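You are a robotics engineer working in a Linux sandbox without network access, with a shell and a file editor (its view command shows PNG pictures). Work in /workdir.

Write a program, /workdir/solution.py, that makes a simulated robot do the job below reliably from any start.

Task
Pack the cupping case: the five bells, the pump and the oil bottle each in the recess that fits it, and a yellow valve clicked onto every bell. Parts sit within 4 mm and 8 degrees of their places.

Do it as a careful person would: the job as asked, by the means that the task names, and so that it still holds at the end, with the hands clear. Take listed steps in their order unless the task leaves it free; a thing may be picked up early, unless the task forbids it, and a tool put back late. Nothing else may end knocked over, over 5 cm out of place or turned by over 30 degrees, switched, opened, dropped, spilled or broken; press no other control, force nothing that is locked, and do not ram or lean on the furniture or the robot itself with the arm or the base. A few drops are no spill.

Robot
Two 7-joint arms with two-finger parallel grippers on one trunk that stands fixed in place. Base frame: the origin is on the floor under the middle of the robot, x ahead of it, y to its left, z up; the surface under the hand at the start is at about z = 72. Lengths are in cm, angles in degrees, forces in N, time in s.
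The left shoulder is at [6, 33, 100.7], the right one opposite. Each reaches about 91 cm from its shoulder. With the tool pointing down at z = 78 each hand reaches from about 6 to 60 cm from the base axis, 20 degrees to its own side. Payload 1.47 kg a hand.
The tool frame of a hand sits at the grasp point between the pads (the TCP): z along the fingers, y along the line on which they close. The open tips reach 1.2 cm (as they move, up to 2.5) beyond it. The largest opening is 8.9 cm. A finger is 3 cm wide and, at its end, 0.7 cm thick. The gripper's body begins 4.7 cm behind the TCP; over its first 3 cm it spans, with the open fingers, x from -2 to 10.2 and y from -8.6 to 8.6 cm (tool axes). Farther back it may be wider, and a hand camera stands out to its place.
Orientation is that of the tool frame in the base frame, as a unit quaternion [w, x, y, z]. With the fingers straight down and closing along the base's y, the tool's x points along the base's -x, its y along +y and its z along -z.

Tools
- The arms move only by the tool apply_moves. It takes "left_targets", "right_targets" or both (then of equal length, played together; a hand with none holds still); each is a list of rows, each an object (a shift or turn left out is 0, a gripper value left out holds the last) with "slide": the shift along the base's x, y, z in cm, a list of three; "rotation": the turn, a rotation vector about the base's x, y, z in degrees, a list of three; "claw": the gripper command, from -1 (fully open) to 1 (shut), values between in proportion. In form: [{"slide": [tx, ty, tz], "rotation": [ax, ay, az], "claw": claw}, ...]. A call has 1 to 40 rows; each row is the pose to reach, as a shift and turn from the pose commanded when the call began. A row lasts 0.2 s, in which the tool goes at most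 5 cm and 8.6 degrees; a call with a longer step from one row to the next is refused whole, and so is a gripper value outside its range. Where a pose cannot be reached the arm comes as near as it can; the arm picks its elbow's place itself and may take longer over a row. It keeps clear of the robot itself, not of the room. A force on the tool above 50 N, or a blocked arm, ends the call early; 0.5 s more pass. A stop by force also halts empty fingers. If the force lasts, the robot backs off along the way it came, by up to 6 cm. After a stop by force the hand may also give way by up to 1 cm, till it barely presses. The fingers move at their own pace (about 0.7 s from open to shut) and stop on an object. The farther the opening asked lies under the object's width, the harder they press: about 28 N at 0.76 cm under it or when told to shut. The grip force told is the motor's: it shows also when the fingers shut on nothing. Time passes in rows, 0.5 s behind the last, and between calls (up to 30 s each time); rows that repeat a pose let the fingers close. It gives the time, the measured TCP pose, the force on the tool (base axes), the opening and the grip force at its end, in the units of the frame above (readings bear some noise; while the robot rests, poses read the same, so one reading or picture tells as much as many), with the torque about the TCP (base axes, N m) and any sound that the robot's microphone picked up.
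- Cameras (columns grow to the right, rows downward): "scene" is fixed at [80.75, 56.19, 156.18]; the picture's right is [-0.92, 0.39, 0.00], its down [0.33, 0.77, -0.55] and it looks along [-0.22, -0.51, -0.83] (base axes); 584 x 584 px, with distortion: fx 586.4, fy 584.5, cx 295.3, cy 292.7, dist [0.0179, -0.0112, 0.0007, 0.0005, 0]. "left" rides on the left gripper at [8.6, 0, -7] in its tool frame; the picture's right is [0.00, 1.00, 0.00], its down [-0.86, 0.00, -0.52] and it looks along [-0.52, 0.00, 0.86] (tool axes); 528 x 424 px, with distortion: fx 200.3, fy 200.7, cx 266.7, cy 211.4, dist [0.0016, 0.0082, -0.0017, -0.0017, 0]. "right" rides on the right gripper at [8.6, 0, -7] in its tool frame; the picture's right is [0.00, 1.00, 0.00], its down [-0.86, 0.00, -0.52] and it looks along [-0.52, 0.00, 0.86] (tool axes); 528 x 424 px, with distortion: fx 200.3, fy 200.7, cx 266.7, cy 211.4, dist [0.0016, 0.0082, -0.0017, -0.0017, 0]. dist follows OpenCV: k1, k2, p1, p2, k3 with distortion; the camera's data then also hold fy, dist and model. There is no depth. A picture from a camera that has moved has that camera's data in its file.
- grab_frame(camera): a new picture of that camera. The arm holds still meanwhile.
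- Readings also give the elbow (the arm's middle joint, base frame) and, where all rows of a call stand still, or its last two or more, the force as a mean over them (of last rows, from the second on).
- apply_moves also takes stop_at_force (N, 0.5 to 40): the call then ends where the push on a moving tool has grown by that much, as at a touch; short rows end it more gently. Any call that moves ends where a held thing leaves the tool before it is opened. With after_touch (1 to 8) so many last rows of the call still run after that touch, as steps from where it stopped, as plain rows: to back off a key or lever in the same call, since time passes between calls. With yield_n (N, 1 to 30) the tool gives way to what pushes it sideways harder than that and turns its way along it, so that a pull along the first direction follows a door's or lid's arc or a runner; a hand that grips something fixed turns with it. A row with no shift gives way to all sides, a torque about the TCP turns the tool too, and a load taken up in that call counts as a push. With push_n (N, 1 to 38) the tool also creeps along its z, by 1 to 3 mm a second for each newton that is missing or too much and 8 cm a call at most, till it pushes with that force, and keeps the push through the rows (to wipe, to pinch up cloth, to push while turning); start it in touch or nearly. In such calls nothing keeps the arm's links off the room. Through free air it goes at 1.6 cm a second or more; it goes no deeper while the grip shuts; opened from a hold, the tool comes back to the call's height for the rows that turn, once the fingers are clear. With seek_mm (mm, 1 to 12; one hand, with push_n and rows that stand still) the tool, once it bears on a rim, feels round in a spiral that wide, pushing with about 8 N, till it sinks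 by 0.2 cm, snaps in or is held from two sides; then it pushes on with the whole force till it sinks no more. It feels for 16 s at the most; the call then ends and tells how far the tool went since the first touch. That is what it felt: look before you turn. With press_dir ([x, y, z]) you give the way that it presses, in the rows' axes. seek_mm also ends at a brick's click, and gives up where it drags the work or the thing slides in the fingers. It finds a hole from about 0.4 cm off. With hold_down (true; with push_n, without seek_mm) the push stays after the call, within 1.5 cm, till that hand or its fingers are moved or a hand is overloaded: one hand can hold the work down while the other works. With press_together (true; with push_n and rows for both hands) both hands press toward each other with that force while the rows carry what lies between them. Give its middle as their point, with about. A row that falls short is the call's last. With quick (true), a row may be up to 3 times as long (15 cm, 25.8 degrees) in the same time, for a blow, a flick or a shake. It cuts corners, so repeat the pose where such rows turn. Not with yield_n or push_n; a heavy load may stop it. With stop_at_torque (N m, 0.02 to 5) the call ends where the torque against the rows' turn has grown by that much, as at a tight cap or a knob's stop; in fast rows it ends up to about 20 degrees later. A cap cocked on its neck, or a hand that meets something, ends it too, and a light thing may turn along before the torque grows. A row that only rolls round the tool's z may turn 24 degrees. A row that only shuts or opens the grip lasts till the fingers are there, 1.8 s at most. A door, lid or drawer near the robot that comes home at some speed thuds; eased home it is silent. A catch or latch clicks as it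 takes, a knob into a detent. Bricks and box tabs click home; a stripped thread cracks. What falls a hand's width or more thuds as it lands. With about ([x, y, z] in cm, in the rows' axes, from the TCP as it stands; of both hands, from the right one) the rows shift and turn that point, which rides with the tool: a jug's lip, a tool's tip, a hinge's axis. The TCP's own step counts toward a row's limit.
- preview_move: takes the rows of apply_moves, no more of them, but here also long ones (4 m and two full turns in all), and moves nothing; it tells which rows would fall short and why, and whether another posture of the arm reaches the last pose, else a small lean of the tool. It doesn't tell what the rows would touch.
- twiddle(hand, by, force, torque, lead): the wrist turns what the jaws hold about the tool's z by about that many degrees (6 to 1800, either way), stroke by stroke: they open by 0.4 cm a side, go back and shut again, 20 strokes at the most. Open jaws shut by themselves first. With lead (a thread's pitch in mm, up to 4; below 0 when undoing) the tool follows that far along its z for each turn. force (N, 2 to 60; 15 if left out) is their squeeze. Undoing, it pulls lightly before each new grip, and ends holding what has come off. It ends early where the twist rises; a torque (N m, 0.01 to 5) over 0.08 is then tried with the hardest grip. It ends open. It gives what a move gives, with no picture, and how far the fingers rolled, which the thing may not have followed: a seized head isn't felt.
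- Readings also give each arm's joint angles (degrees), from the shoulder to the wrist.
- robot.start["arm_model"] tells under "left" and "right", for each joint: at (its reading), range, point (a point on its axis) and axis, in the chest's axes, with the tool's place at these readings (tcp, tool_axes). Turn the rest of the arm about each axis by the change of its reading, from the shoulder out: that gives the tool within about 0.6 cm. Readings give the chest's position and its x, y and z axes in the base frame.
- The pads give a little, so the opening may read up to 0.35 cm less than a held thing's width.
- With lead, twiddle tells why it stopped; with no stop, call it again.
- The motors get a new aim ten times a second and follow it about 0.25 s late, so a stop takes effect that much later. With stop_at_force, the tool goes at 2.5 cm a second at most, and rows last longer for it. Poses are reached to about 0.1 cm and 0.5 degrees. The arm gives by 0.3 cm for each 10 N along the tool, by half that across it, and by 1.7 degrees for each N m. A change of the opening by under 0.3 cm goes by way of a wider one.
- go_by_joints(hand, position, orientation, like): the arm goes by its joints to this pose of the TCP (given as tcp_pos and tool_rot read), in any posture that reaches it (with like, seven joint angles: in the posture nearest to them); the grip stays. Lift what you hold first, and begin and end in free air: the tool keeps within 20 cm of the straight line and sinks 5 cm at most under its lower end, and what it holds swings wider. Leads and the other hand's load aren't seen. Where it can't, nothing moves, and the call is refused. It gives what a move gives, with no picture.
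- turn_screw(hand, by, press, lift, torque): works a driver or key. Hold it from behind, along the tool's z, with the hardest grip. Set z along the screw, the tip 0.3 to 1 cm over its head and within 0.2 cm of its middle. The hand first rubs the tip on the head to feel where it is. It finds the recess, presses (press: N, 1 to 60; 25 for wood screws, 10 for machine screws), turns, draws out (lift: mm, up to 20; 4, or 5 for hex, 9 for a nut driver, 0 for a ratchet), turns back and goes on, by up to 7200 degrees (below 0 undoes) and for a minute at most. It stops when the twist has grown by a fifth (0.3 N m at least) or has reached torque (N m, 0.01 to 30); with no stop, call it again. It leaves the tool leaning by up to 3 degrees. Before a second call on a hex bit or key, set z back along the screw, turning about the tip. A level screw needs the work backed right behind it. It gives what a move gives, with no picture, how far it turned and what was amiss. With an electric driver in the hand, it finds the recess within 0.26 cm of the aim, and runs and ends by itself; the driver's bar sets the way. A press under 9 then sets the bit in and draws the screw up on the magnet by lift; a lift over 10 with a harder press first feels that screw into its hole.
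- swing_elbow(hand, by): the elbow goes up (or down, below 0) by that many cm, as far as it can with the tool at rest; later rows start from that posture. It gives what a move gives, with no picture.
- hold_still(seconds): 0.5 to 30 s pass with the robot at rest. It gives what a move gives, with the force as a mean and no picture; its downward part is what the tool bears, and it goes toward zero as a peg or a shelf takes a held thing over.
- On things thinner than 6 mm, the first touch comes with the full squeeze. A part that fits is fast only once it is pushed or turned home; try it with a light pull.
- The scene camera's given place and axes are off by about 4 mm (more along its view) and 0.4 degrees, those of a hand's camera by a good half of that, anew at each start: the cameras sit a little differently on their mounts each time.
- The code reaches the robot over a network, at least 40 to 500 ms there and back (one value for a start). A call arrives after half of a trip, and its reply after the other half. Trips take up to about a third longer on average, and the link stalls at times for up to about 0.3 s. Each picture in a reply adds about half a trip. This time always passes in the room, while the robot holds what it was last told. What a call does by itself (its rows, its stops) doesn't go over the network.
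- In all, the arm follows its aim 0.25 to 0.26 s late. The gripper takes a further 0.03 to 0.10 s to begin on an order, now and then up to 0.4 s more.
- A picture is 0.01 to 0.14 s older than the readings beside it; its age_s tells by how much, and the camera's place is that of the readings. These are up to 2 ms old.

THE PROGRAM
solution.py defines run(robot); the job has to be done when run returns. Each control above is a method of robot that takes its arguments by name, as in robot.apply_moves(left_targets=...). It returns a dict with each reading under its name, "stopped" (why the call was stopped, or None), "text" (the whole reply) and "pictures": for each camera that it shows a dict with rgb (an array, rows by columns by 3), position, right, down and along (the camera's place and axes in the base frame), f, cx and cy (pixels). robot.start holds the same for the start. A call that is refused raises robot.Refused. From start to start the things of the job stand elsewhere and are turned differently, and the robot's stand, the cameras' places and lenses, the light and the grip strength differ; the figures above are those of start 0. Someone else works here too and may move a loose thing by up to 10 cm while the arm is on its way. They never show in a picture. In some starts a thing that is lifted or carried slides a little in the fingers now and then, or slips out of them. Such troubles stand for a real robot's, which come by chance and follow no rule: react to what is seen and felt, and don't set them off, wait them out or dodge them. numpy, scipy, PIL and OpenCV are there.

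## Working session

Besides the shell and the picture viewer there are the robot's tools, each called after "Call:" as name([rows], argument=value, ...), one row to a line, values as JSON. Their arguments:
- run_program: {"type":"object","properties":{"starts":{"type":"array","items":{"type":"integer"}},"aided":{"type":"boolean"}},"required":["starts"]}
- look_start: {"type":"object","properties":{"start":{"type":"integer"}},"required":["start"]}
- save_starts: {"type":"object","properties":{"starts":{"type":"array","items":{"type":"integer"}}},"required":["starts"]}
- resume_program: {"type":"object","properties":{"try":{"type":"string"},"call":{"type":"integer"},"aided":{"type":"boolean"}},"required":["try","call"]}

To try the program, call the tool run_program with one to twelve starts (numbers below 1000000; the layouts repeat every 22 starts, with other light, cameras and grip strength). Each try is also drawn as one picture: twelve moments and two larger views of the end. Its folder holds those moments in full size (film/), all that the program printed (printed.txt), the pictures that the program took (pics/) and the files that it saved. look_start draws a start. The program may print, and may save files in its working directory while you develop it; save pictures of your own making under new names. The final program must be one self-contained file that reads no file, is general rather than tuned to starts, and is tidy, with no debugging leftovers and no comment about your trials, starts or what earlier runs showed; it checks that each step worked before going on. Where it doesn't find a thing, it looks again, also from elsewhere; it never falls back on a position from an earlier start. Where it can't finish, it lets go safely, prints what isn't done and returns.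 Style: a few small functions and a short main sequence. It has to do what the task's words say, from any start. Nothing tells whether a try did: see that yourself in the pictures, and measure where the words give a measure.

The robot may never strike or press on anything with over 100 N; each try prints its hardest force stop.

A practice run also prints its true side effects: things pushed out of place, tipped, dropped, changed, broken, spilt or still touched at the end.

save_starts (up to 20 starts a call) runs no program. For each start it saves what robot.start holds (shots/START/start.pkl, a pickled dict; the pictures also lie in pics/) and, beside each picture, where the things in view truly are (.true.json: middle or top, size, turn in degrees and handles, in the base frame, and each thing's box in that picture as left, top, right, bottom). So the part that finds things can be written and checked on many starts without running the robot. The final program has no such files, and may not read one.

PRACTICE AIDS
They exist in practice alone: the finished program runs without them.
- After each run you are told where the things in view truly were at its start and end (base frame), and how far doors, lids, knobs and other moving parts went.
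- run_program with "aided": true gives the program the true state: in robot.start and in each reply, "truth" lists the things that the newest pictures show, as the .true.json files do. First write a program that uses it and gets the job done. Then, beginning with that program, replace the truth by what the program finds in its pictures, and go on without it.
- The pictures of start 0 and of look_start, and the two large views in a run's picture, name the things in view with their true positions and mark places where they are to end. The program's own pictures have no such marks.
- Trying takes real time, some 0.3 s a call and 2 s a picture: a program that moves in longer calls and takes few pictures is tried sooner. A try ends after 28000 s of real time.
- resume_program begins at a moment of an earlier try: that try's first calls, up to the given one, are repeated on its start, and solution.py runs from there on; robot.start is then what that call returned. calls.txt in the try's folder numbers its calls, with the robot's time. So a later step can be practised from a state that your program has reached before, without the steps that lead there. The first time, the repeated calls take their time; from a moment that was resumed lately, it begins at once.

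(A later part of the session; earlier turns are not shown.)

```bash
cd /workdir; sed -n 420,800p solution.py
```

```text
            rows.append(np.hstack([levers(edges, case[:3, 3])] + [own * (hand == view.hand) for hand in mounts]))
            offsets += list(edges.offsets[edges.found])
        step = robust_step(np.vstack(rows), np.array(offsets), reach / 5, prior, -np.r_[np.zeros(6), errors.ravel()])
        case, errors = nudged(case, step[:6]), errors + step[6:].reshape(2, 6)
        fitted = {hand: mounts[hand] + error for hand, error in zip(mounts, errors)}
        for view in views:
            view.mount(fitted[view.hand])
    return case, fitted, (np.abs(offsets) < 0.7).sum()


# Height maps of the table

CELL, CORNER = 0.25, np.array([20.0, -70.0])
PLAN = grid(np.arange(CORNER[0], 110, CELL), np.arange(CORNER[1], 70, CELL), [0.0])[:, :, 0]


def height_at(heights, points):
    cells = ((points[..., :2] - CORNER) / CELL + 0.5).astype(np.int32)
    return heights[cells[..., 0].clip(0, len(heights) - 1), cells[..., 1].clip(0, heights.shape[1] - 1)]


def draw(heights, points, height):
    cv2.fillConvexPoly(heights, hull_of((points.reshape(-1, 3)[:, 1::-1] - CORNER[::-1]) / CELL), float(height))


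def disc(radius):
    return cv2.getStructuringElement(cv2.MORPH_ELLIPSE, (2 * round(radius / CELL) + 1,) * 2)


def rectangle_of(views, colour, height, bridge=False):
    """The pose and half sizes of the rectangle around the largest patch of a colour, with its long side along y.

    Patches that touch the bridge (a mask of the plan) count as one.
    """
    mask = ndimage.binary_opening(share(labels_at(views, PLAN + height * UP), colour) > 0.5, disc(0.25))
    patches = ndimage.label(mask | bridge)[0] * mask
    if not mask.any():
        raise Trouble("the case and its board are not in sight")
    middle, size, angle = cv2.minAreaRect(np.argwhere(patches == np.bincount(patches[patches > 0]).argmax()).astype(np.int32))
    heading = (angle + 90 * (size[0] > size[1]) + 90) % 180 - 90
    return pose([*(CORNER + np.array(middle) * CELL), height], turn(UP, heading)), np.sort(size) * CELL / 2


def ground_heights(views, case):
    heights = np.full(PLAN.shape[:2], TABLE, np.float32)
    around_case = (abs(carry(np.linalg.inv(case), PLAN)[..., :2]) < np.add(CASE_FACE[2:], 3)).all(2)
    board, half = rectangle_of(views, BLUE, BOARD_TOP, around_case)
    draw(heights, carry(board, block(*half + 0.4, 0, 0)), BOARD_TOP)
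    draw(heights, carry(case, block(10.9, 14.4, 0, 0)), CASE_TOP)
    for x, y, radius in ROUND_RECESSES.values():
        draw(heights, carry(case, lathe((0, radius - CELL)) + [x, y, 0]), RECESS_FLOOR)
    for x, y, *half in (BOTTLE_RECESS, BARREL_SLOT, HANDLE_SLOT):
        draw(heights, carry(case, block(*np.array(half) - CELL, 0, 0) + [x, y, 0]), RECESS_FLOOR)
    return heights


def cloth_heights(points, labels, ground):
    """The heights of things beside the board that are neither wood nor as small as a part."""
    filled = (share(labels, OTHER | GREEN | YELLOW | BLUE) > 0.55) & (share(labels, WOOD) < 0.2) & (height_at(ground, points) == TABLE)
    tops, heights = (filled * points[..., 2]).max(2), np.zeros_like(ground)
    cells = ((points[:, :, 0, :2] - CORNER) / CELL + 0.5).astype(int).clip(0, np.array(ground.shape) - 1)
    heights[cells[..., 0], cells[..., 1]] = tops
    return cv2.morphologyEx(cv2.dilate(heights, np.ones((3, 3))), cv2.MORPH_OPEN, disc(2.25))


# Finding the parts

class Part:
    def __init__(self, kind, at, views, handicap=0.0):
        self.kind, self.at, self.views = kind, at, views
        self.score = support(views, kind, at) - handicap


def peaks(points, score, blur, apart, count):
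    score = ndimage.gaussian_filter(score, blur / 0.5, mode="constant")
    points, score = points[score > 0.18], score[score > 0.18]
    while score.any() and count:
        top = points[score.argmax()]
        score, count = score * (np.linalg.norm(points - top, axis=1) > apart), count - 1
        yield top


def guesses(views, kind, seed, anchor):
    """The standing poses and a few that cover most of the part's colours, with anchor (a place on its axis) near seed."""
    shifts = grid((-0.3, 0.3), (-0.3, 0.3), np.linspace(-3, 3, 7) if kind is PUMP else (-0.5, 0, 0.5)).reshape(-1, 3) - anchor * UP
    poses, score = pose(seed, kind.rests)[:, None] @ pose(shifts), 0
    for colours, rings in kind.pieces:
        middle = rings.mean((0, 1))
        labels = labels_at(views, carry(poses, np.concatenate([middle + (rings[:, ::4].reshape(-1, 3) - middle) * scale for scale in (0.45, 0.85)])))
        score += (share(labels, colours) - share(labels, GROUND & ~colours)).mean(-1) * np.ptp(rings, axis=(0, 1)).prod() ** 0.3
    best = np.argsort(-score.max(1))[:None if kind is VALVE else 3 if kind in (BOTTLE, PUMP) else 1]
    standing = np.flatnonzero(kind.rests[:, 2, 2] == 1)
    return [poses[k, score[k].argmax()] for k in {*standing, *best}]


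def interpretations(views, kind, start, floor):
    """A part fitted freely from start, and one fitted as resting on the floor in the way that start does."""
    def gap(at):
        points = carry(at, kind.points)
        return (points[:, 2] - height_at(floor, points)).min()

    def doubt(at):
        """A valve's edges alone tell little of how it lies. It mostly stands, and on level ground it cannot keep a lean."""
        if kind is not VALVE:
            return 0
        level = np.ptp(height_at(floor, carry(at, kind.points))) == 0
        return mismatch(views, kind, at) + 0.04 * (lean(at) > 45) + 0.2 * (level and abs(lean(kind.rests) - lean(at)).min() > 3)

    free = fit(views, kind, start, [1, 1, 1, 15, 15, 15])
    resting = pose(free[:3, 3], start[:3, :3])
    resting = fit(views, kind, raised(resting, -gap(resting)), [1, 1, 0.02, 0.3, 0.3, 20])
    sunk = max(0, -gap(free) - 0.15)
    return [Part(kind, free, views, 0.07 + 0.5 * sunk + doubt(free)), Part(kind, resting, views, 0.14 * (kind is PUMP) + doubt(resting))]


def seated(views, kind, goal):
    """A part fitted close to its goal; a bell may have its valve on."""
    spread = [0.2, 0.2, 0.3, 8, 8, 2] if kind is VALVE and len(views) > 1 else [0.2, 0.2, 0.03, 1, 1, 2]
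    shapes = [kind, CAPPED[kind]] if kind in CAPPED else [kind]
    part = max((Part(shape, fit(views, shape, goal, spread), views) for shape in shapes), key=lambda part: part.score)
    part.kind = kind
    return part


def distinct(candidates):
    """The best candidates that do not overlap, no more of a kind than there are."""
    parts = []
    for part in sorted(candidates, key=lambda part: -part.score):
        apart = all(distance(part.at, other.at) > (0.75 * min(part.kind.width, other.kind.width)) + 0.3 * abs(part.kind.width - other.kind.width) for other in parts)
        least, count = (0.27, len(BELLS)) if part.kind is VALVE else (0.33, 1)
        if part.score > least and apart and sum(other.kind is part.kind for other in parts) < count:
            parts.append(part)
    return parts


class Table:
    """What a survey shows: the case, the ground, the cloths and the parts."""

    def __init__(self, views, case):
        self.case, self.ground = case, ground_heights(views, case)
        self.floor = cv2.erode(self.ground, disc(0.25))
        for view in views:
            view.ground = self.ground
        points = grid(np.arange(26, case[0, 3] + 31, 0.5), case[1, 3] + np.arange(-52, 52, 0.5), TABLE + np.arange(0.25, 10.5, 0.5))
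        labels = labels_at(views, points)
        self.cloth, low = cloth_heights(points, labels, self.ground), points[0, 0, :, 2] < TABLE + VALVE.width
        hems = cloth_heights(points[:, :, low], labels[..., low], self.ground)
        bare = np.where(low, height_at(hems, points), height_at(self.cloth, points)) == 0
        solid = (share(labels, GROUND) < 0.3) & bare & (points[..., 2] > height_at(self.floor, points))
        candidates = [seated(near, kind, case @ seat) for kind, seat in SEATS.items() if (near := nearest(views, case @ seat))]
        for kinds, colour, anchor, *size in ((BELLS.values(), GLASS, -0.5, 0.8, 4, 8), ([VALVE], YELLOW, -0.4, 0.4, 1.8, 12), ([BOTTLE], GREEN, 2.5, 0.3, 2, 3), ([BOTTLE], AMBER, -0.7, 0.6, 3, 2), ([PUMP], WHITE, -0.3, 0.7, 4, 4)):
            for seed in peaks(points, share(labels, colour) * solid, *size):
                near = nearest(views, pose(seed))
                for kind in kinds if len(near) > 1 else ():
                    for start in guesses(near, kind, seed, anchor):
                        candidates += interpretations(near, kind, start, self.floor)
        necks = [part.at @ VALVE_SEAT for part in distinct(candidates) if part.kind in BELLS.values()]
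        self.parts = distinct(candidates + [seated(near, VALVE, neck) for neck in necks if (near := nearest(views, neck))])

    def heights(self, without=None):
        tops = np.zeros_like(self.ground)
        rings = [carry(part.at, piece) for part in self.parts if part is not without for _, piece in part.kind.pieces]
        for section in sorted((piece[k:k + 2] for piece in rings for k in range(len(piece) - 1)), key=lambda section: section[..., 2].max()):
            draw(tops, section, section[..., 2].max())
        return np.maximum(self.ground, tops)

    def airspace(self):
        return cv2.dilate(np.maximum(self.heights(), self.cloth), disc(2.5))

    def surroundings(self, part):
        """Height maps of all but this part, grown by each of the margins, and of the cloths."""
        heights = self.heights(part)
        return np.dstack([cv2.dilate(heights, disc(margin)) + 0.6 * margin for margin in MARGINS] + [self.cloth])

    def free_spot(self, part):
        """A flat, roomy place on the table that both hands reach."""
        heights = np.maximum(self.heights(part), self.cloth)
        level = ndimage.distance_transform_edt(cv2.morphologyEx(heights, cv2.MORPH_GRADIENT, disc(0.25)) == 0) * CELL
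        room = ndimage.distance_transform_edt(heights < BOARD_TOP + 0.1) * CELL
        score = level.clip(0, 4.5) + 0.6 * room.clip(0, 11) - 0.15 * np.linalg.norm(PLAN - 45 * X, axis=2)
        best = np.unravel_index(np.where(PLAN[..., 0] > self.case[0, 3] - 29, score, -np.inf).argmax(), score.shape)
        return PLAN[best] + heights[best] * UP

    def part_at(self, kind, goal, limits=SNUGLY):
        return next((part for part in self.parts if part.kind is kind and (misfit(kind, part.at, goal) < limits).all()), None)

    def goal(self, job):
        """The pose that a job's part is to end in; None for a valve whose bell is not packed yet."""
        if job.kind is not VALVE:
            return self.case @ SEATS[job.kind]
        bell = self.part_at(job.bell, self.case @ SEATS[job.bell])
        return bell and pose(bell.at[:3, 3]) @ VALVE_SEAT

    def is_done(self, job):
        return self.goal(job) is not None and self.part_at(job.kind, self.goal(job)) is not None

    def jobs_left(self):
        return [job for job in JOBS if not self.is_done(job)]

    def loose(self, kind):
        """The parts of a kind, less the valves that are on a bell."""
        mounted = [self.part_at(VALVE, part.at @ VALVE_SEAT, ROUGHLY) for part in self.parts if part.kind in BELLS.values()]
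        return [part for part in self.parts if part.kind is kind and part not in mounted]

    def stranded(self):
        """The loose parts so far back that the packed bells could put them out of reach."""
        places = {part: (part.at - self.case)[:2, 3] for kind in (*SEATS, VALVE) for part in self.loose(kind)}
        return [part for part, (x, y) in places.items() if (x > 11 and abs(y) < 18) or (part.kind is VALVE and x > 4 and abs(y) < 25)]

    def follow(self, view, arm, job):
        """Corrects the poses of the case and of a job's bell from a close view."""
        bell = job.bell and self.part_at(job.bell, self.case @ SEATS[job.bell])
        case, _, agreeing = fit_case([view], self.case, dict.fromkeys(SHOULDERS, arm.mount), 0.001)
        if agreeing < 40 or distance(case, self.case) > 0.8:
            raise Trouble("the case has moved")
        self.case = case
        if bell:
            bell.at = seated([view], job.bell, case @ SEATS[job.bell]).at
        if self.goal(job) is None:
            raise Trouble(f"the {job.bell.name} has moved")


Job = namedtuple("Job", "name kind bell")
JOBS = [Job(f"{kind.name} into its recess", kind, None) for kind in SEATS] + [Job(f"valve onto the {kind.name}", VALVE, kind) for kind in BELLS.values()]


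# The arms

def bearing(hand, tools):
    return np.degrees(np.arctan2(tools[..., 1, 3] - SHOULDERS[hand][1], tools[..., 0, 3] - SHOULDERS[hand][0]))


def twist_of(hand, tools):
    """The tool's heading, counted from the line out from the shoulder."""
    heading = np.degrees(np.arctan2(tools[..., 1, 0] + tools[..., 0, 1], tools[..., 0, 0] - tools[..., 1, 1]))
    return (heading - bearing(hand, tools) + 180) % 360 - 180


def route(hand, start, end, pace):
    """Poses from start to end, eased and at most pace cm apart, in which the wrist never twists through its back."""
    ends = np.array([start, end])
    headings = bearing(hand, ends) + twist_of(hand, ends)
    first, last = np.c_[ends[:, :3, 3], turn_vector(ends[:, :3, :3] @ DOWNWARD @ turn(UP, -headings)), headings]
    change = last - first
    length = max(np.linalg.norm(change[:3]) / pace, (np.linalg.norm(change[3:6]) + abs(change[6])) / 7)
    shares = np.r_[0, np.convolve(np.ones(int(length) + 1), np.ones(3)).cumsum()]
    steps = first + shares[:, None] / shares[-1] * change
    return pose(steps[:, :3], turn(steps[:, 3:6], 1) @ turn(UP, steps[:, 6]) @ DOWNWARD)


def reach_of(hand, tools, rise=0):
    """How far the arm is stretched from shoulder to wrist; with a rise, the least while the tool goes up that much."""
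    wrist = tools[..., :3, 3] - 24.7 * tools[..., :3, 2] - SHOULDERS[hand]
    return np.hypot(np.clip(0, wrist[..., 2], wrist[..., 2] + rise), np.hypot(wrist[..., 0], wrist[..., 1]) - 7.6)


def within_reach(hand, tool, limit):
    """The tool moved in or out till the arm is neither stretched past limit nor folded up."""
    reach = reach_of(hand, tool)
    return pose(unit(SHOULDERS[hand] - tool[:3, 3]) * [1, 1, 0] * (reach - np.clip(reach, 28, limit))) @ tool


def headroom(points, case):
    """How far these points may rise before they near the cabinet that hangs behind the case."""
    return (CABINET_BOTTOM + 1.5 * (case[0, 3] + CABINET_FRONT - points[..., 0]).clip(0) - points[..., 2]).min(-1)


def drawn_back(tool, height):
    """The tool raised by about this height without the fingers sweeping sideways."""
    closing = tool[:3, 1]
    return pose(height * (UP - closing[2] * closing)) @ tool


class Arm:
    def __init__(self, robot, hand):
        self.robot, self.hand, self.side, self.reading = robot, hand, np.sign(SHOULDERS[hand][1]), robot.start
        self.home, self.gains, self.mount = pose([40, 40 * self.side, 100], pointing(0, 10)), np.ones(3), np.zeros(6)
        self.clicked = False

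    @property
    def tool(self):
        return pose(self.reading[f"{self.hand}_tcp_pos"], Rotation.from_quat(np.roll(self.reading[f"{self.hand}_tool_rot"], -1)).as_matrix())

    @property
    def opening(self):
        return self.reading[f"{self.hand}_width"]

    def holds(self):
        return self.opening > 0.4 and self.reading[f"{self.hand}_finger_force"] > 5

    def touches(self):
        return bool(self.reading["stopped"]) or np.linalg.norm(self.reading[f"{self.hand}_ft_force"]) > 4

    def rows(self, start, path):
        shifts, turns = path[:, :3, 3] - start[:3, 3], turn_vector(path[:, :3, :3] @ start[:3, :3].T)
        return {f"{self.hand}_targets": [{"slide": shift.tolist(), "rotation": vector.tolist()} for shift, vector in zip(shifts, turns)]}

    def play(self, path, **options):
        start = self.tool
        for part in np.array_split(path, -(-len(path) // 24)):
            self.reading, start = self.robot.apply_moves(**self.rows(start, part), **options), part[-1]
            self.clicked |= "snap" in self.reading["text"]
            if self.reading["stopped"]:
                return

    def glide(self, target, pace=2.5, **options):
        self.play(route(self.hand, self.tool, target, pace)[1:], **options)

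    def creep(self, target, tolerance=0.17):
        """Goes slowly to a pose and makes up for what it misses it by. Tells whether the way was free."""
        aim = target
        for _ in range(4):
            self.glide(aim, 0.45, stop_at_force=5)
            if self.touches() or distance(self.tool, target) < tolerance:
                break
            aim = pose(0.3 * (self.tool - target)[:3, 3]) @ target
        return not self.touches()

    def travel(self, target, case, airspace=None, load=np.zeros((0, 3))):
        """Goes to a pose, or to the nearest above it, high enough to clear the table's things."""
        path = route(self.hand, self.tool, target, 3)
        points = carry(path, np.r_[hand_points(round(self.opening, 1)), load])
        needed = ((TALLEST if airspace is None else height_at(airspace, points)) + 1.2 - points[..., 2]).max(1)
        lifts = np.maximum(needed, np.minimum(TALLEST_PART + 1.2 - points[..., 2].min(1), headroom(points, case))).clip(0)
        steps = np.arange(len(path))
        path[:, 2, 3] += (lifts - 1.5 * (abs(steps - steps[:, None]) - 1).clip(0)).max(1)
        path = np.array([within_reach(self.hand, tool, 63) for tool in path])
        if distance(self.tool, path[0]) > 0.5:
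            self.glide(path[0])
        if not self.reading["stopped"]:
            self.play(path[1:])
        if self.reading["stopped"] or distance(self.tool, path[-1]) > 3:
            raise Trouble(self.reading["stopped"] or f"the {self.hand} hand fell short")

    def can_reach(self, stations):
        ends = [self.tool, *stations]
        path = np.concatenate([route(self.hand, start, end, 3)[::-8][::-1] for start, end in zip(ends, ends[1:])])
        return f"{self.hand} hand would fall short" not in self.robot.preview_move(**self.rows(self.tool, path[-40:]))

    def grip(self, opening):
        self.reading = self.robot.apply_moves(**{f"{self.hand}_targets": [{"claw": float(np.clip(1 - 2 * opening / OPEN, -1, 1))}]})

    def unwind(self):
        """Takes the parked pose in the posture that leaves the wrist the most room."""
        if distance(self.tool, self.home) > 3 or abs(np.subtract(self.reading[f"{self.hand}_joint angles"], PARKED_JOINTS)).max() > 45:
            self.glide(raised(self.tool, max(0, 98 - self.tool[2, 3])))
            orientation = np.roll(Rotation.from_matrix(self.home[:3, :3]).as_quat(), 1)
            self.reading = self.robot.go_by_joints(hand=self.hand, position=self.home[:3, 3].tolist(), orientation=orientation.tolist(), like=PARKED_JOINTS)

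    def park(self, case):
        if case is not None and distance(self.tool, self.home) > 3:
            with suppress(Trouble):
                self.travel(self.home, case)
        self.unwind()

    def photograph(self):
        return dict(self.robot.grab_frame(camera=self.hand)["pictures"][self.hand], hand=self.hand, tool=self.tool, opening=self.opening)

    def look(self, table):
        return View(self.photograph(), self.gains, self.mount, table.ground)


# Looking the table over

def glance(arms):
    """The rough pose of the case, from high above the table's near edge."""
    for arm in arms:
        for heading in (0, 35 * arm.side):
            arm.glide(pose([46, 10 * arm.side, 97], pointing(heading, 45)))
            picture = arm.photograph()
            with suppress(Trouble):
                case, half = rectangle_of([View(picture, colour_gains([picture]), arm.mount)], RED, CASE_TOP)
                if half.prod() > 80:
                    arm.park(case)
                    return case
        arm.glide(arm.home)
    raise Trouble("the case is not in sight")


def survey(arms, case, jitter):
    """Looks the table over with both hands; jitter moves the viewpoints about."""
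```

```bash
cd /workdir; sed -n 800,1130p solution.py
```

```text
    """Looks the table over with both hands; jitter moves the viewpoints about."""
    views = []
    for arm in arms:
        pictures = []
        for x, y, z, twist, tilt in SURVEY + jitter * RANDOM.uniform(-1, 1, (len(SURVEY), 5)) * [3, 4, 1.5, 20, 5]:
            place = pose([case[0, 3] + x, case[1, 3] + arm.side * y, z])
            arm.travel(within_reach(arm.hand, pose(place[:3, 3], pointing(bearing(arm.hand, place) + twist, tilt)), 59), case)
            pictures.append(arm.photograph())
        arm.park(case)
        arm.gains = colour_gains(pictures)
        views += [View(picture, arm.gains, np.zeros(6)) for picture in pictures]
    rough, mounts = rectangle_of(views, RED, CASE_TOP)[0], {arm.hand: np.zeros(6) for arm in arms}
    case = max((fit_case(views, start, mounts, 0.001) for start in (case, rough, rough @ pose(axes=turn(UP, 180)))), key=lambda found: found[2])[0]
    case, mounts, _ = fit_case(views, case, mounts)
    for arm in arms:
        arm.mount = mounts[arm.hand]
    return Table(views, case)


# Choosing a grasp

class Move(namedtuple("Move", "arm width grasp start end job")):
    """A part's way from start to end in one grasp; without a job, it ends at a free spot."""

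    def is_feasible(self):
        pick, place = self.start @ self.grasp, self.end @ self.grasp
        return self.arm.can_reach([drawn_back(pick, HOVER), pick, drawn_back(pick, HOVER), raised(place, HOVER), place])


def strain(hand, tools):
    """How awkward these tool poses are for an arm; infinite where it cannot take them."""
    tilt, roll = np.degrees(np.arctan2(tools[..., 2, 0], -tools[..., 2, 2])), np.degrees(np.arcsin(tools[..., 2, 1].clip(-1, 1)))
    twist, stretch, fold = twist_of(hand, tools), reach_of(hand, tools) - 57, 30 - reach_of(hand, tools, 15)
    cost = ((tilt - 20) / 40) ** 2 + (roll / 12) ** 2 + (twist / 120) ** 2 + (np.maximum(stretch, fold).clip(0) / 4) ** 2
    return np.where((tilt > -41) & (tilt < 71) & (abs(roll) < 27) & (abs(twist) < 140) & (stretch < 6.5) & (fold < 6), cost, np.inf)


def crowding(tools, width, surroundings, case):
    """How near the hand comes to other things in these poses; infinite where it would touch something hard."""
    points = carry(tools.astype(np.float32), hand_points(width).astype(np.float32))
    depths = (height_at(surroundings, points) - points[..., 2:]).clip(0, 2)
    cost = (depths[..., 1:3].max(1) / 0.3).clip(0, 1) @ MARGIN_COSTS + 0.04 * depths[..., 3].sum(1)
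    return np.where(depths[..., 0].any(1) | (headroom(points, case) < 4), np.inf, cost)


def holding_costs(arms, kind, at, surroundings, case):
    """For each arm and grasp, the least cost of holding a part at this pose, and the part's spin that gives it."""
    tools = (at @ kind.spins)[:, None, None] @ kind.grasps
    costs = np.array([strain(arm.hand, tools) for arm in arms]) + kind.grasp_costs / 2
    for width in np.unique(kind.grasp_widths):
        usable = np.argwhere(np.isfinite(costs).any(0) & (kind.grasp_widths == width)[:, None])
        for batch in np.array_split(usable, len(usable) // 1000 + 1):
            costs[(slice(None), *batch.T)] += crowding(tools[tuple(batch.T)], width, surroundings, case)
    return costs.min(1), costs.argmin(1)


def options(arms, table, part, job, staged, skew):
    """The first moves toward the case, each with the cost of the whole way, by a free spot if staged.

    With a skew, the fingers close that many degrees off the part's own heading, and turn it as they do.
    """
    kind, surroundings = part.kind, table.surroundings(part)
    goal = table.goal(job) if job else table.case @ SEATS.get(kind, SEATS[BELLS[5.1]] @ VALVE_SEAT)
    poses = [nudged(part.at, np.r_[0, 0, 0, skew * UP]), raised(goal, DROPS.get(kind, 0))]
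    if staged:
        spot = table.free_spot(part)
        poses += [pose(spot - (kind.points @ axes[2]).min() * UP, axes) for axes in kind.stops]
    costs, spins = zip(*(holding_costs(arms, kind, at, surroundings, table.case) for at in poses))
    steps = np.array([[(one + other).min() + 3 for other in costs] for one in costs])
    remaining = np.where(np.arange(len(poses)) == 1, 0, np.inf)
    for _ in range(3):
        remaining[1:] = np.minimum(remaining, (steps + remaining).min(1))[1:]
    totals = costs[0] + np.array(costs) + remaining[:, None, None, None]
    for target, side, angle in np.argwhere(np.isfinite(totals).any(3)):
        grasp = side, angle, totals[target, side, angle].argmin()
        start, end = (poses[k] @ kind.spins[spins[k][grasp]] for k in (0, target))
        if job or target > 1:
            yield totals[target][grasp], Move(arms[side], kind.grasp_widths[angle], kind.grasps[grasp[1:]], start, end, job if target == 1 else None)


def plan(arms, table, part, job, daring):
    """The best first move that an arm can really make, or None; daring lets chance have a say."""
    for staged, skew in [(False, 0)] + [(True, skew) for skew in (0, 10, -10, 20, -20)]:
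        ranked = sorted(options(arms, table, part, job, staged, skew), key=lambda option: option[0] + daring * RANDOM.random())
        for cost, move in ranked[:25]:
            if (staged or cost < 6 + daring) and move.is_feasible():
                return move


# Moving a part

def reconsider(part, at, views, floor):
    """Updates a part that is thought to be at this pose from views, the first of which is fresh."""
    others = [found for start in guesses(views, part.kind, at[:3, 3], 0) for found in interpretations(views, part.kind, start, floor)]
    best = max(interpretations(views, part.kind, at, floor) + others, key=lambda found: found.score - 0.03 * (found in others))
    part.at, part.views = fit(views[:1], part.kind, best.at, [0.2, 0.2, 0.05, 1.5, 1.5, 1.5]), views
    if support(views[:1], part.kind, part.at) < 0.25:
        raise Trouble(f"the {part.kind.name} is not where it was")


def reach_for(arms, table, part, job, daring):
    """Brings a hand over the part, and plans anew as long as the closer view changes the part's pose."""
    for _ in range(4):
        move = plan(arms, table, part, job, daring)
        if move is None:
            return None
        for arm in arms:
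            if arm is not move.arm:
                arm.park(table.case)
        move.arm.travel(drawn_back(move.start @ move.grasp, HOVER), table.case, table.airspace())
        before = part.at
        reconsider(part, before, [move.arm.look(table), *part.views[:4]], table.floor)
        change = part.at @ np.linalg.inv(before)
        move = move._replace(start=change @ move.start)
        if distance(part.at, before) < 0.4 and np.linalg.norm(turn_vector(change[:3, :3])) < 7 and move.is_feasible():
            return move
    raise Trouble(f"the {part.kind.name} is hard to make out")


def take_hold(move, kind):
    arm, pick = move.arm, move.start @ move.grasp
    arm.grip(move.width + FINGER_ROOM)
    above = carry(move.start, kind.points)[:, 2].max() + 0.6 - carry(pick, hand_points(move.width))[:, 2].min()
    if not (arm.creep(drawn_back(pick, above)) and arm.creep(pick)):
        raise Trouble(f"something is in the way to the {kind.name}")
    arm.grip(move.width - 1.2)
    if not arm.holds() or abs(arm.opening - move.width + 0.05) > 0.3:
        raise Trouble(f"the fingers did not close on the {kind.name}")


def pick_up(move, kind):
    """Grips the part and lifts it; returns its pose in the hand."""
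    take_hold(move, kind)
    held = np.linalg.inv(move.arm.tool) @ move.start
    held[1, 3] = 0
    move.arm.glide(raised(move.arm.tool, 3), 1)
    return held


def in_hand(view, kind, tool, held):
    """The part's pose in the hand, allowing for it to have slid; None if the view does not show it."""
    across = unit(np.cross(tool[:3, 1], UP))
    frame = np.c_[across, tool[:3, 1], np.cross(across, tool[:3, 1])]
    shapes, swing, handicap = ([VALVE, SHADED_VALVE], 1.5, 0.2) if kind is VALVE else ([kind], 12, 0.08)
    fits = [Part(shape, fit([view], shape, tool @ held, [0.1, 0.03, 0.1, 1, 1.5, 1], frame), [view]) for shape in shapes]
    for ahead, up in ((0, 0), (0, -0.6), (0, -1.2), (0, 0.6), (0.6, 0), (-0.6, 0)):
        start = pose(ahead * across + up * UP) @ tool @ held
        slid = fit([view], kind, start, [0.4 if ahead else 0.12, 0.03, 0.12 if ahead else 0.6, 1, swing, 1], frame)
        fits.append(Part(kind, slid, [view], handicap + 0.1 * abs(ahead)))
    best = max(fits, key=lambda part: part.score)
    return np.linalg.inv(tool) @ best.at if best.score > 0.31 else None


def bring(move, table, kind, held):
    """Carries the part over its place, looks at both, and returns the tool pose that puts it there."""
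    arm, place, load = move.arm, move.end @ move.grasp, carry(held, kind.points)
    arm.travel(pose(HOVER * UP - 3 * unit(place[:3, 0] * [1, 1, 0])) @ place, table.case, table.airspace(), load)
    if not arm.holds():
        raise Trouble(f"the {kind.name} slipped out of the fingers")
    view, end = arm.look(table), move.end
    if move.job:
        before = table.goal(move.job)
        table.follow(view, arm, move.job)
        end = raised(table.goal(move.job) @ np.linalg.inv(before) @ end, -DROPS.get(kind, 0))
    seen = in_hand(view, kind, arm.tool, held)
    if seen is None:
        arm.travel(pose(arm.tool[:3, 3] + 3 * UP, pointing(bearing(arm.hand, arm.tool), 20)), table.case, table.airspace(), load)
        seen = in_hand(arm.look(table), kind, arm.tool, held)
    if seen is None:
        raise Trouble(f"the {kind.name} does not lie in the hand as it should")
    place = end @ np.linalg.inv(seen)
    arm.travel(raised(place, 3), table.case, table.airspace(), load)
    return place


def press(arm, force, depth):
    """Pushes straight down, about depth far, till this force is met."""
    arm.glide(raised(arm.tool, -depth - force / 8), 0.2, stop_at_force=force)


def push_in(arm, kind, place):
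    """Pushes the held part down toward its seat, and tells whether it went in."""
    def height():
        return arm.tool[2, 3] - place[2, 3]

    press(arm, 3, height())
    if kind is VALVE:
        press(arm, 15, height())
        if not arm.clicked and height() < 0.75:
            press(arm, 25, height())
        return arm.clicked
    if kind is not PUMP and height() > 0.4:
        press(arm, 9, height())
    return height() < 0.9


def insert(arm, kind, place):
    """Lowers the held part into its seat; if it meets a rim, it is lifted and tried a little to the side."""
    entry, arm.clicked = 1.0 if kind is VALVE else CASE_TOP - RECESS_FLOOR, False
    for shift in SEARCH:
        aim = pose(shift) @ place
        if arm.creep(raised(aim, entry + 0.3), 0.09):
            arm.creep(raised(aim, entry - 0.2), 0.12)
        if push_in(arm, kind, place):
            return
        arm.glide(raised(arm.tool, 0.6), 0.45)
    raise Trouble(f"the {kind.name} does not go in")


def level_pump(arms, table):
    """Presses on both ends of the pump's handle, which could otherwise stay wedged askew in its slot."""
    top = table.case @ pose([*HANDLE_SLOT[:2], 1 + tip_depth(2.6)])
    arm, tool = min(((arm, top @ pose(axes=pointing(heading, 0))) for arm in arms for heading in (90, -90)), key=lambda way: strain(way[0].hand, way[1]))
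    arm.travel(raised(tool, HOVER), table.case, table.airspace())
    arm.grip(2.6)
    arm.creep(raised(tool, 1.5))
    press(arm, 10, 1.5)
    level = arm.tool[2, 3] < tool[2, 3] + 0.35
    let_go(arm)
    arm.park(table.case)
    if not level:
        raise Trouble("the pump's handle stands proud")


def press_home(arms, table, valve, job, daring):
    """Takes hold of a valve that sits askew or high on its bell, and pushes it down firmly."""
    valve.at = table.goal(job)
    move = plan(arms, table, valve, job, daring)
    if move is None:
        raise Trouble("a valve that sits askew is out of reach")
    move.arm.travel(drawn_back(move.start @ move.grasp, HOVER), table.case, table.airspace())
    try:
        take_hold(move, VALVE)
        press(move.arm, 28, 0.5)
    finally:
        let_go(move.arm)
    move.arm.park(table.case)


def let_go(arm):
    arm.grip(arm.opening + FINGER_ROOM * arm.holds())
    arm.glide(drawn_back(arm.tool, HOVER), 1.5)
    arm.grip(OPEN)


def transfer(move, table, part):
    """Carries out one move and checks by eye where the part has come to lie."""
    arm, kind = move.arm, part.kind
    try:
        held = pick_up(move, kind)
        table.parts.remove(part)
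        place = bring(move, table, kind, held)
        if move.job:
            insert(arm, kind, place)
        elif arm.creep(raised(place, 0.5)):
            press(arm, 3, 0.5)
    except Trouble:
        if arm.holds() and distance(arm.tool, move.start @ move.grasp) > 1:
            arm.travel(drawn_back(move.start @ move.grasp, HOVER), table.case)
            arm.creep(move.start @ move.grasp)
        raise
    finally:
        let_go(arm)
    table.parts.append(part)
    if move.job:
        placed = seated([arm.look(table)], kind, table.goal(move.job))
        part.at, part.views = placed.at, placed.views
        if placed.score < 0.3 or not table.is_done(move.job):
            raise Trouble(f"the {kind.name} is not in its place")
    else:
        reconsider(part, move.end, [arm.look(table)], table.floor)
    arm.park(table.case)


def work_on(arms, table, job, daring):
    """Does one job, if there is a way to it."""
    if job.bell and (valve := table.part_at(VALVE, table.goal(job), ROUGHLY)):
        press_home(arms, table, valve, job, daring)
        return
    if not table.loose(job.kind):
        raise Trouble(f"no loose {job.kind.name} is in sight")
    for part in sorted(table.loose(job.kind), key=lambda part: -part.at[2, 2]):
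        for _ in range(4):
            move = reach_for(arms, table, part, job, daring)
            if move is None:
                break
            transfer(move, table, part)
            if move.job:
                if job.kind is PUMP:
                    level_pump(arms, table)
                return


def fetch_forward(arms, table, daring):
    """Sets the parts that lie behind the case down in front of it."""
    for part in table.stranded():
        if move := reach_for(arms, table, part, None, daring):
            transfer(move, table, part)


def run(robot):
    arms, case, table, setbacks = [Arm(robot, hand) for hand in SHOULDERS], None, None, Counter()
    for arm in arms:
        arm.unwind()
    for attempt in range(ROUNDS + 1):
        job = None
        try:
            case = glance(arms) if case is None else case
            table = survey(arms, case, attempt > 0)
            case, left = table.case, table.jobs_left()
            if not left or attempt == ROUNDS:
                break
            if left[0].kind in BELLS.values() and setbacks[None] < 4:
                fetch_forward(arms, table, setbacks[None])
            for job in sorted(left, key=lambda job: setbacks[job] // 2):
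                if table.goal(job) is not None:
                    work_on(arms, table, job, setbacks[job])
        except (Trouble, robot.Refused) as trouble:
            print(f"Looking again: {trouble}.")
            setbacks[job] += 1
        for arm in arms:
            with suppress(robot.Refused):
                arm.park(case)
    left = table.jobs_left() if table else JOBS
    print("Not done: " + "; ".join(job.name for job in left) if left else "The case is packed.")
```

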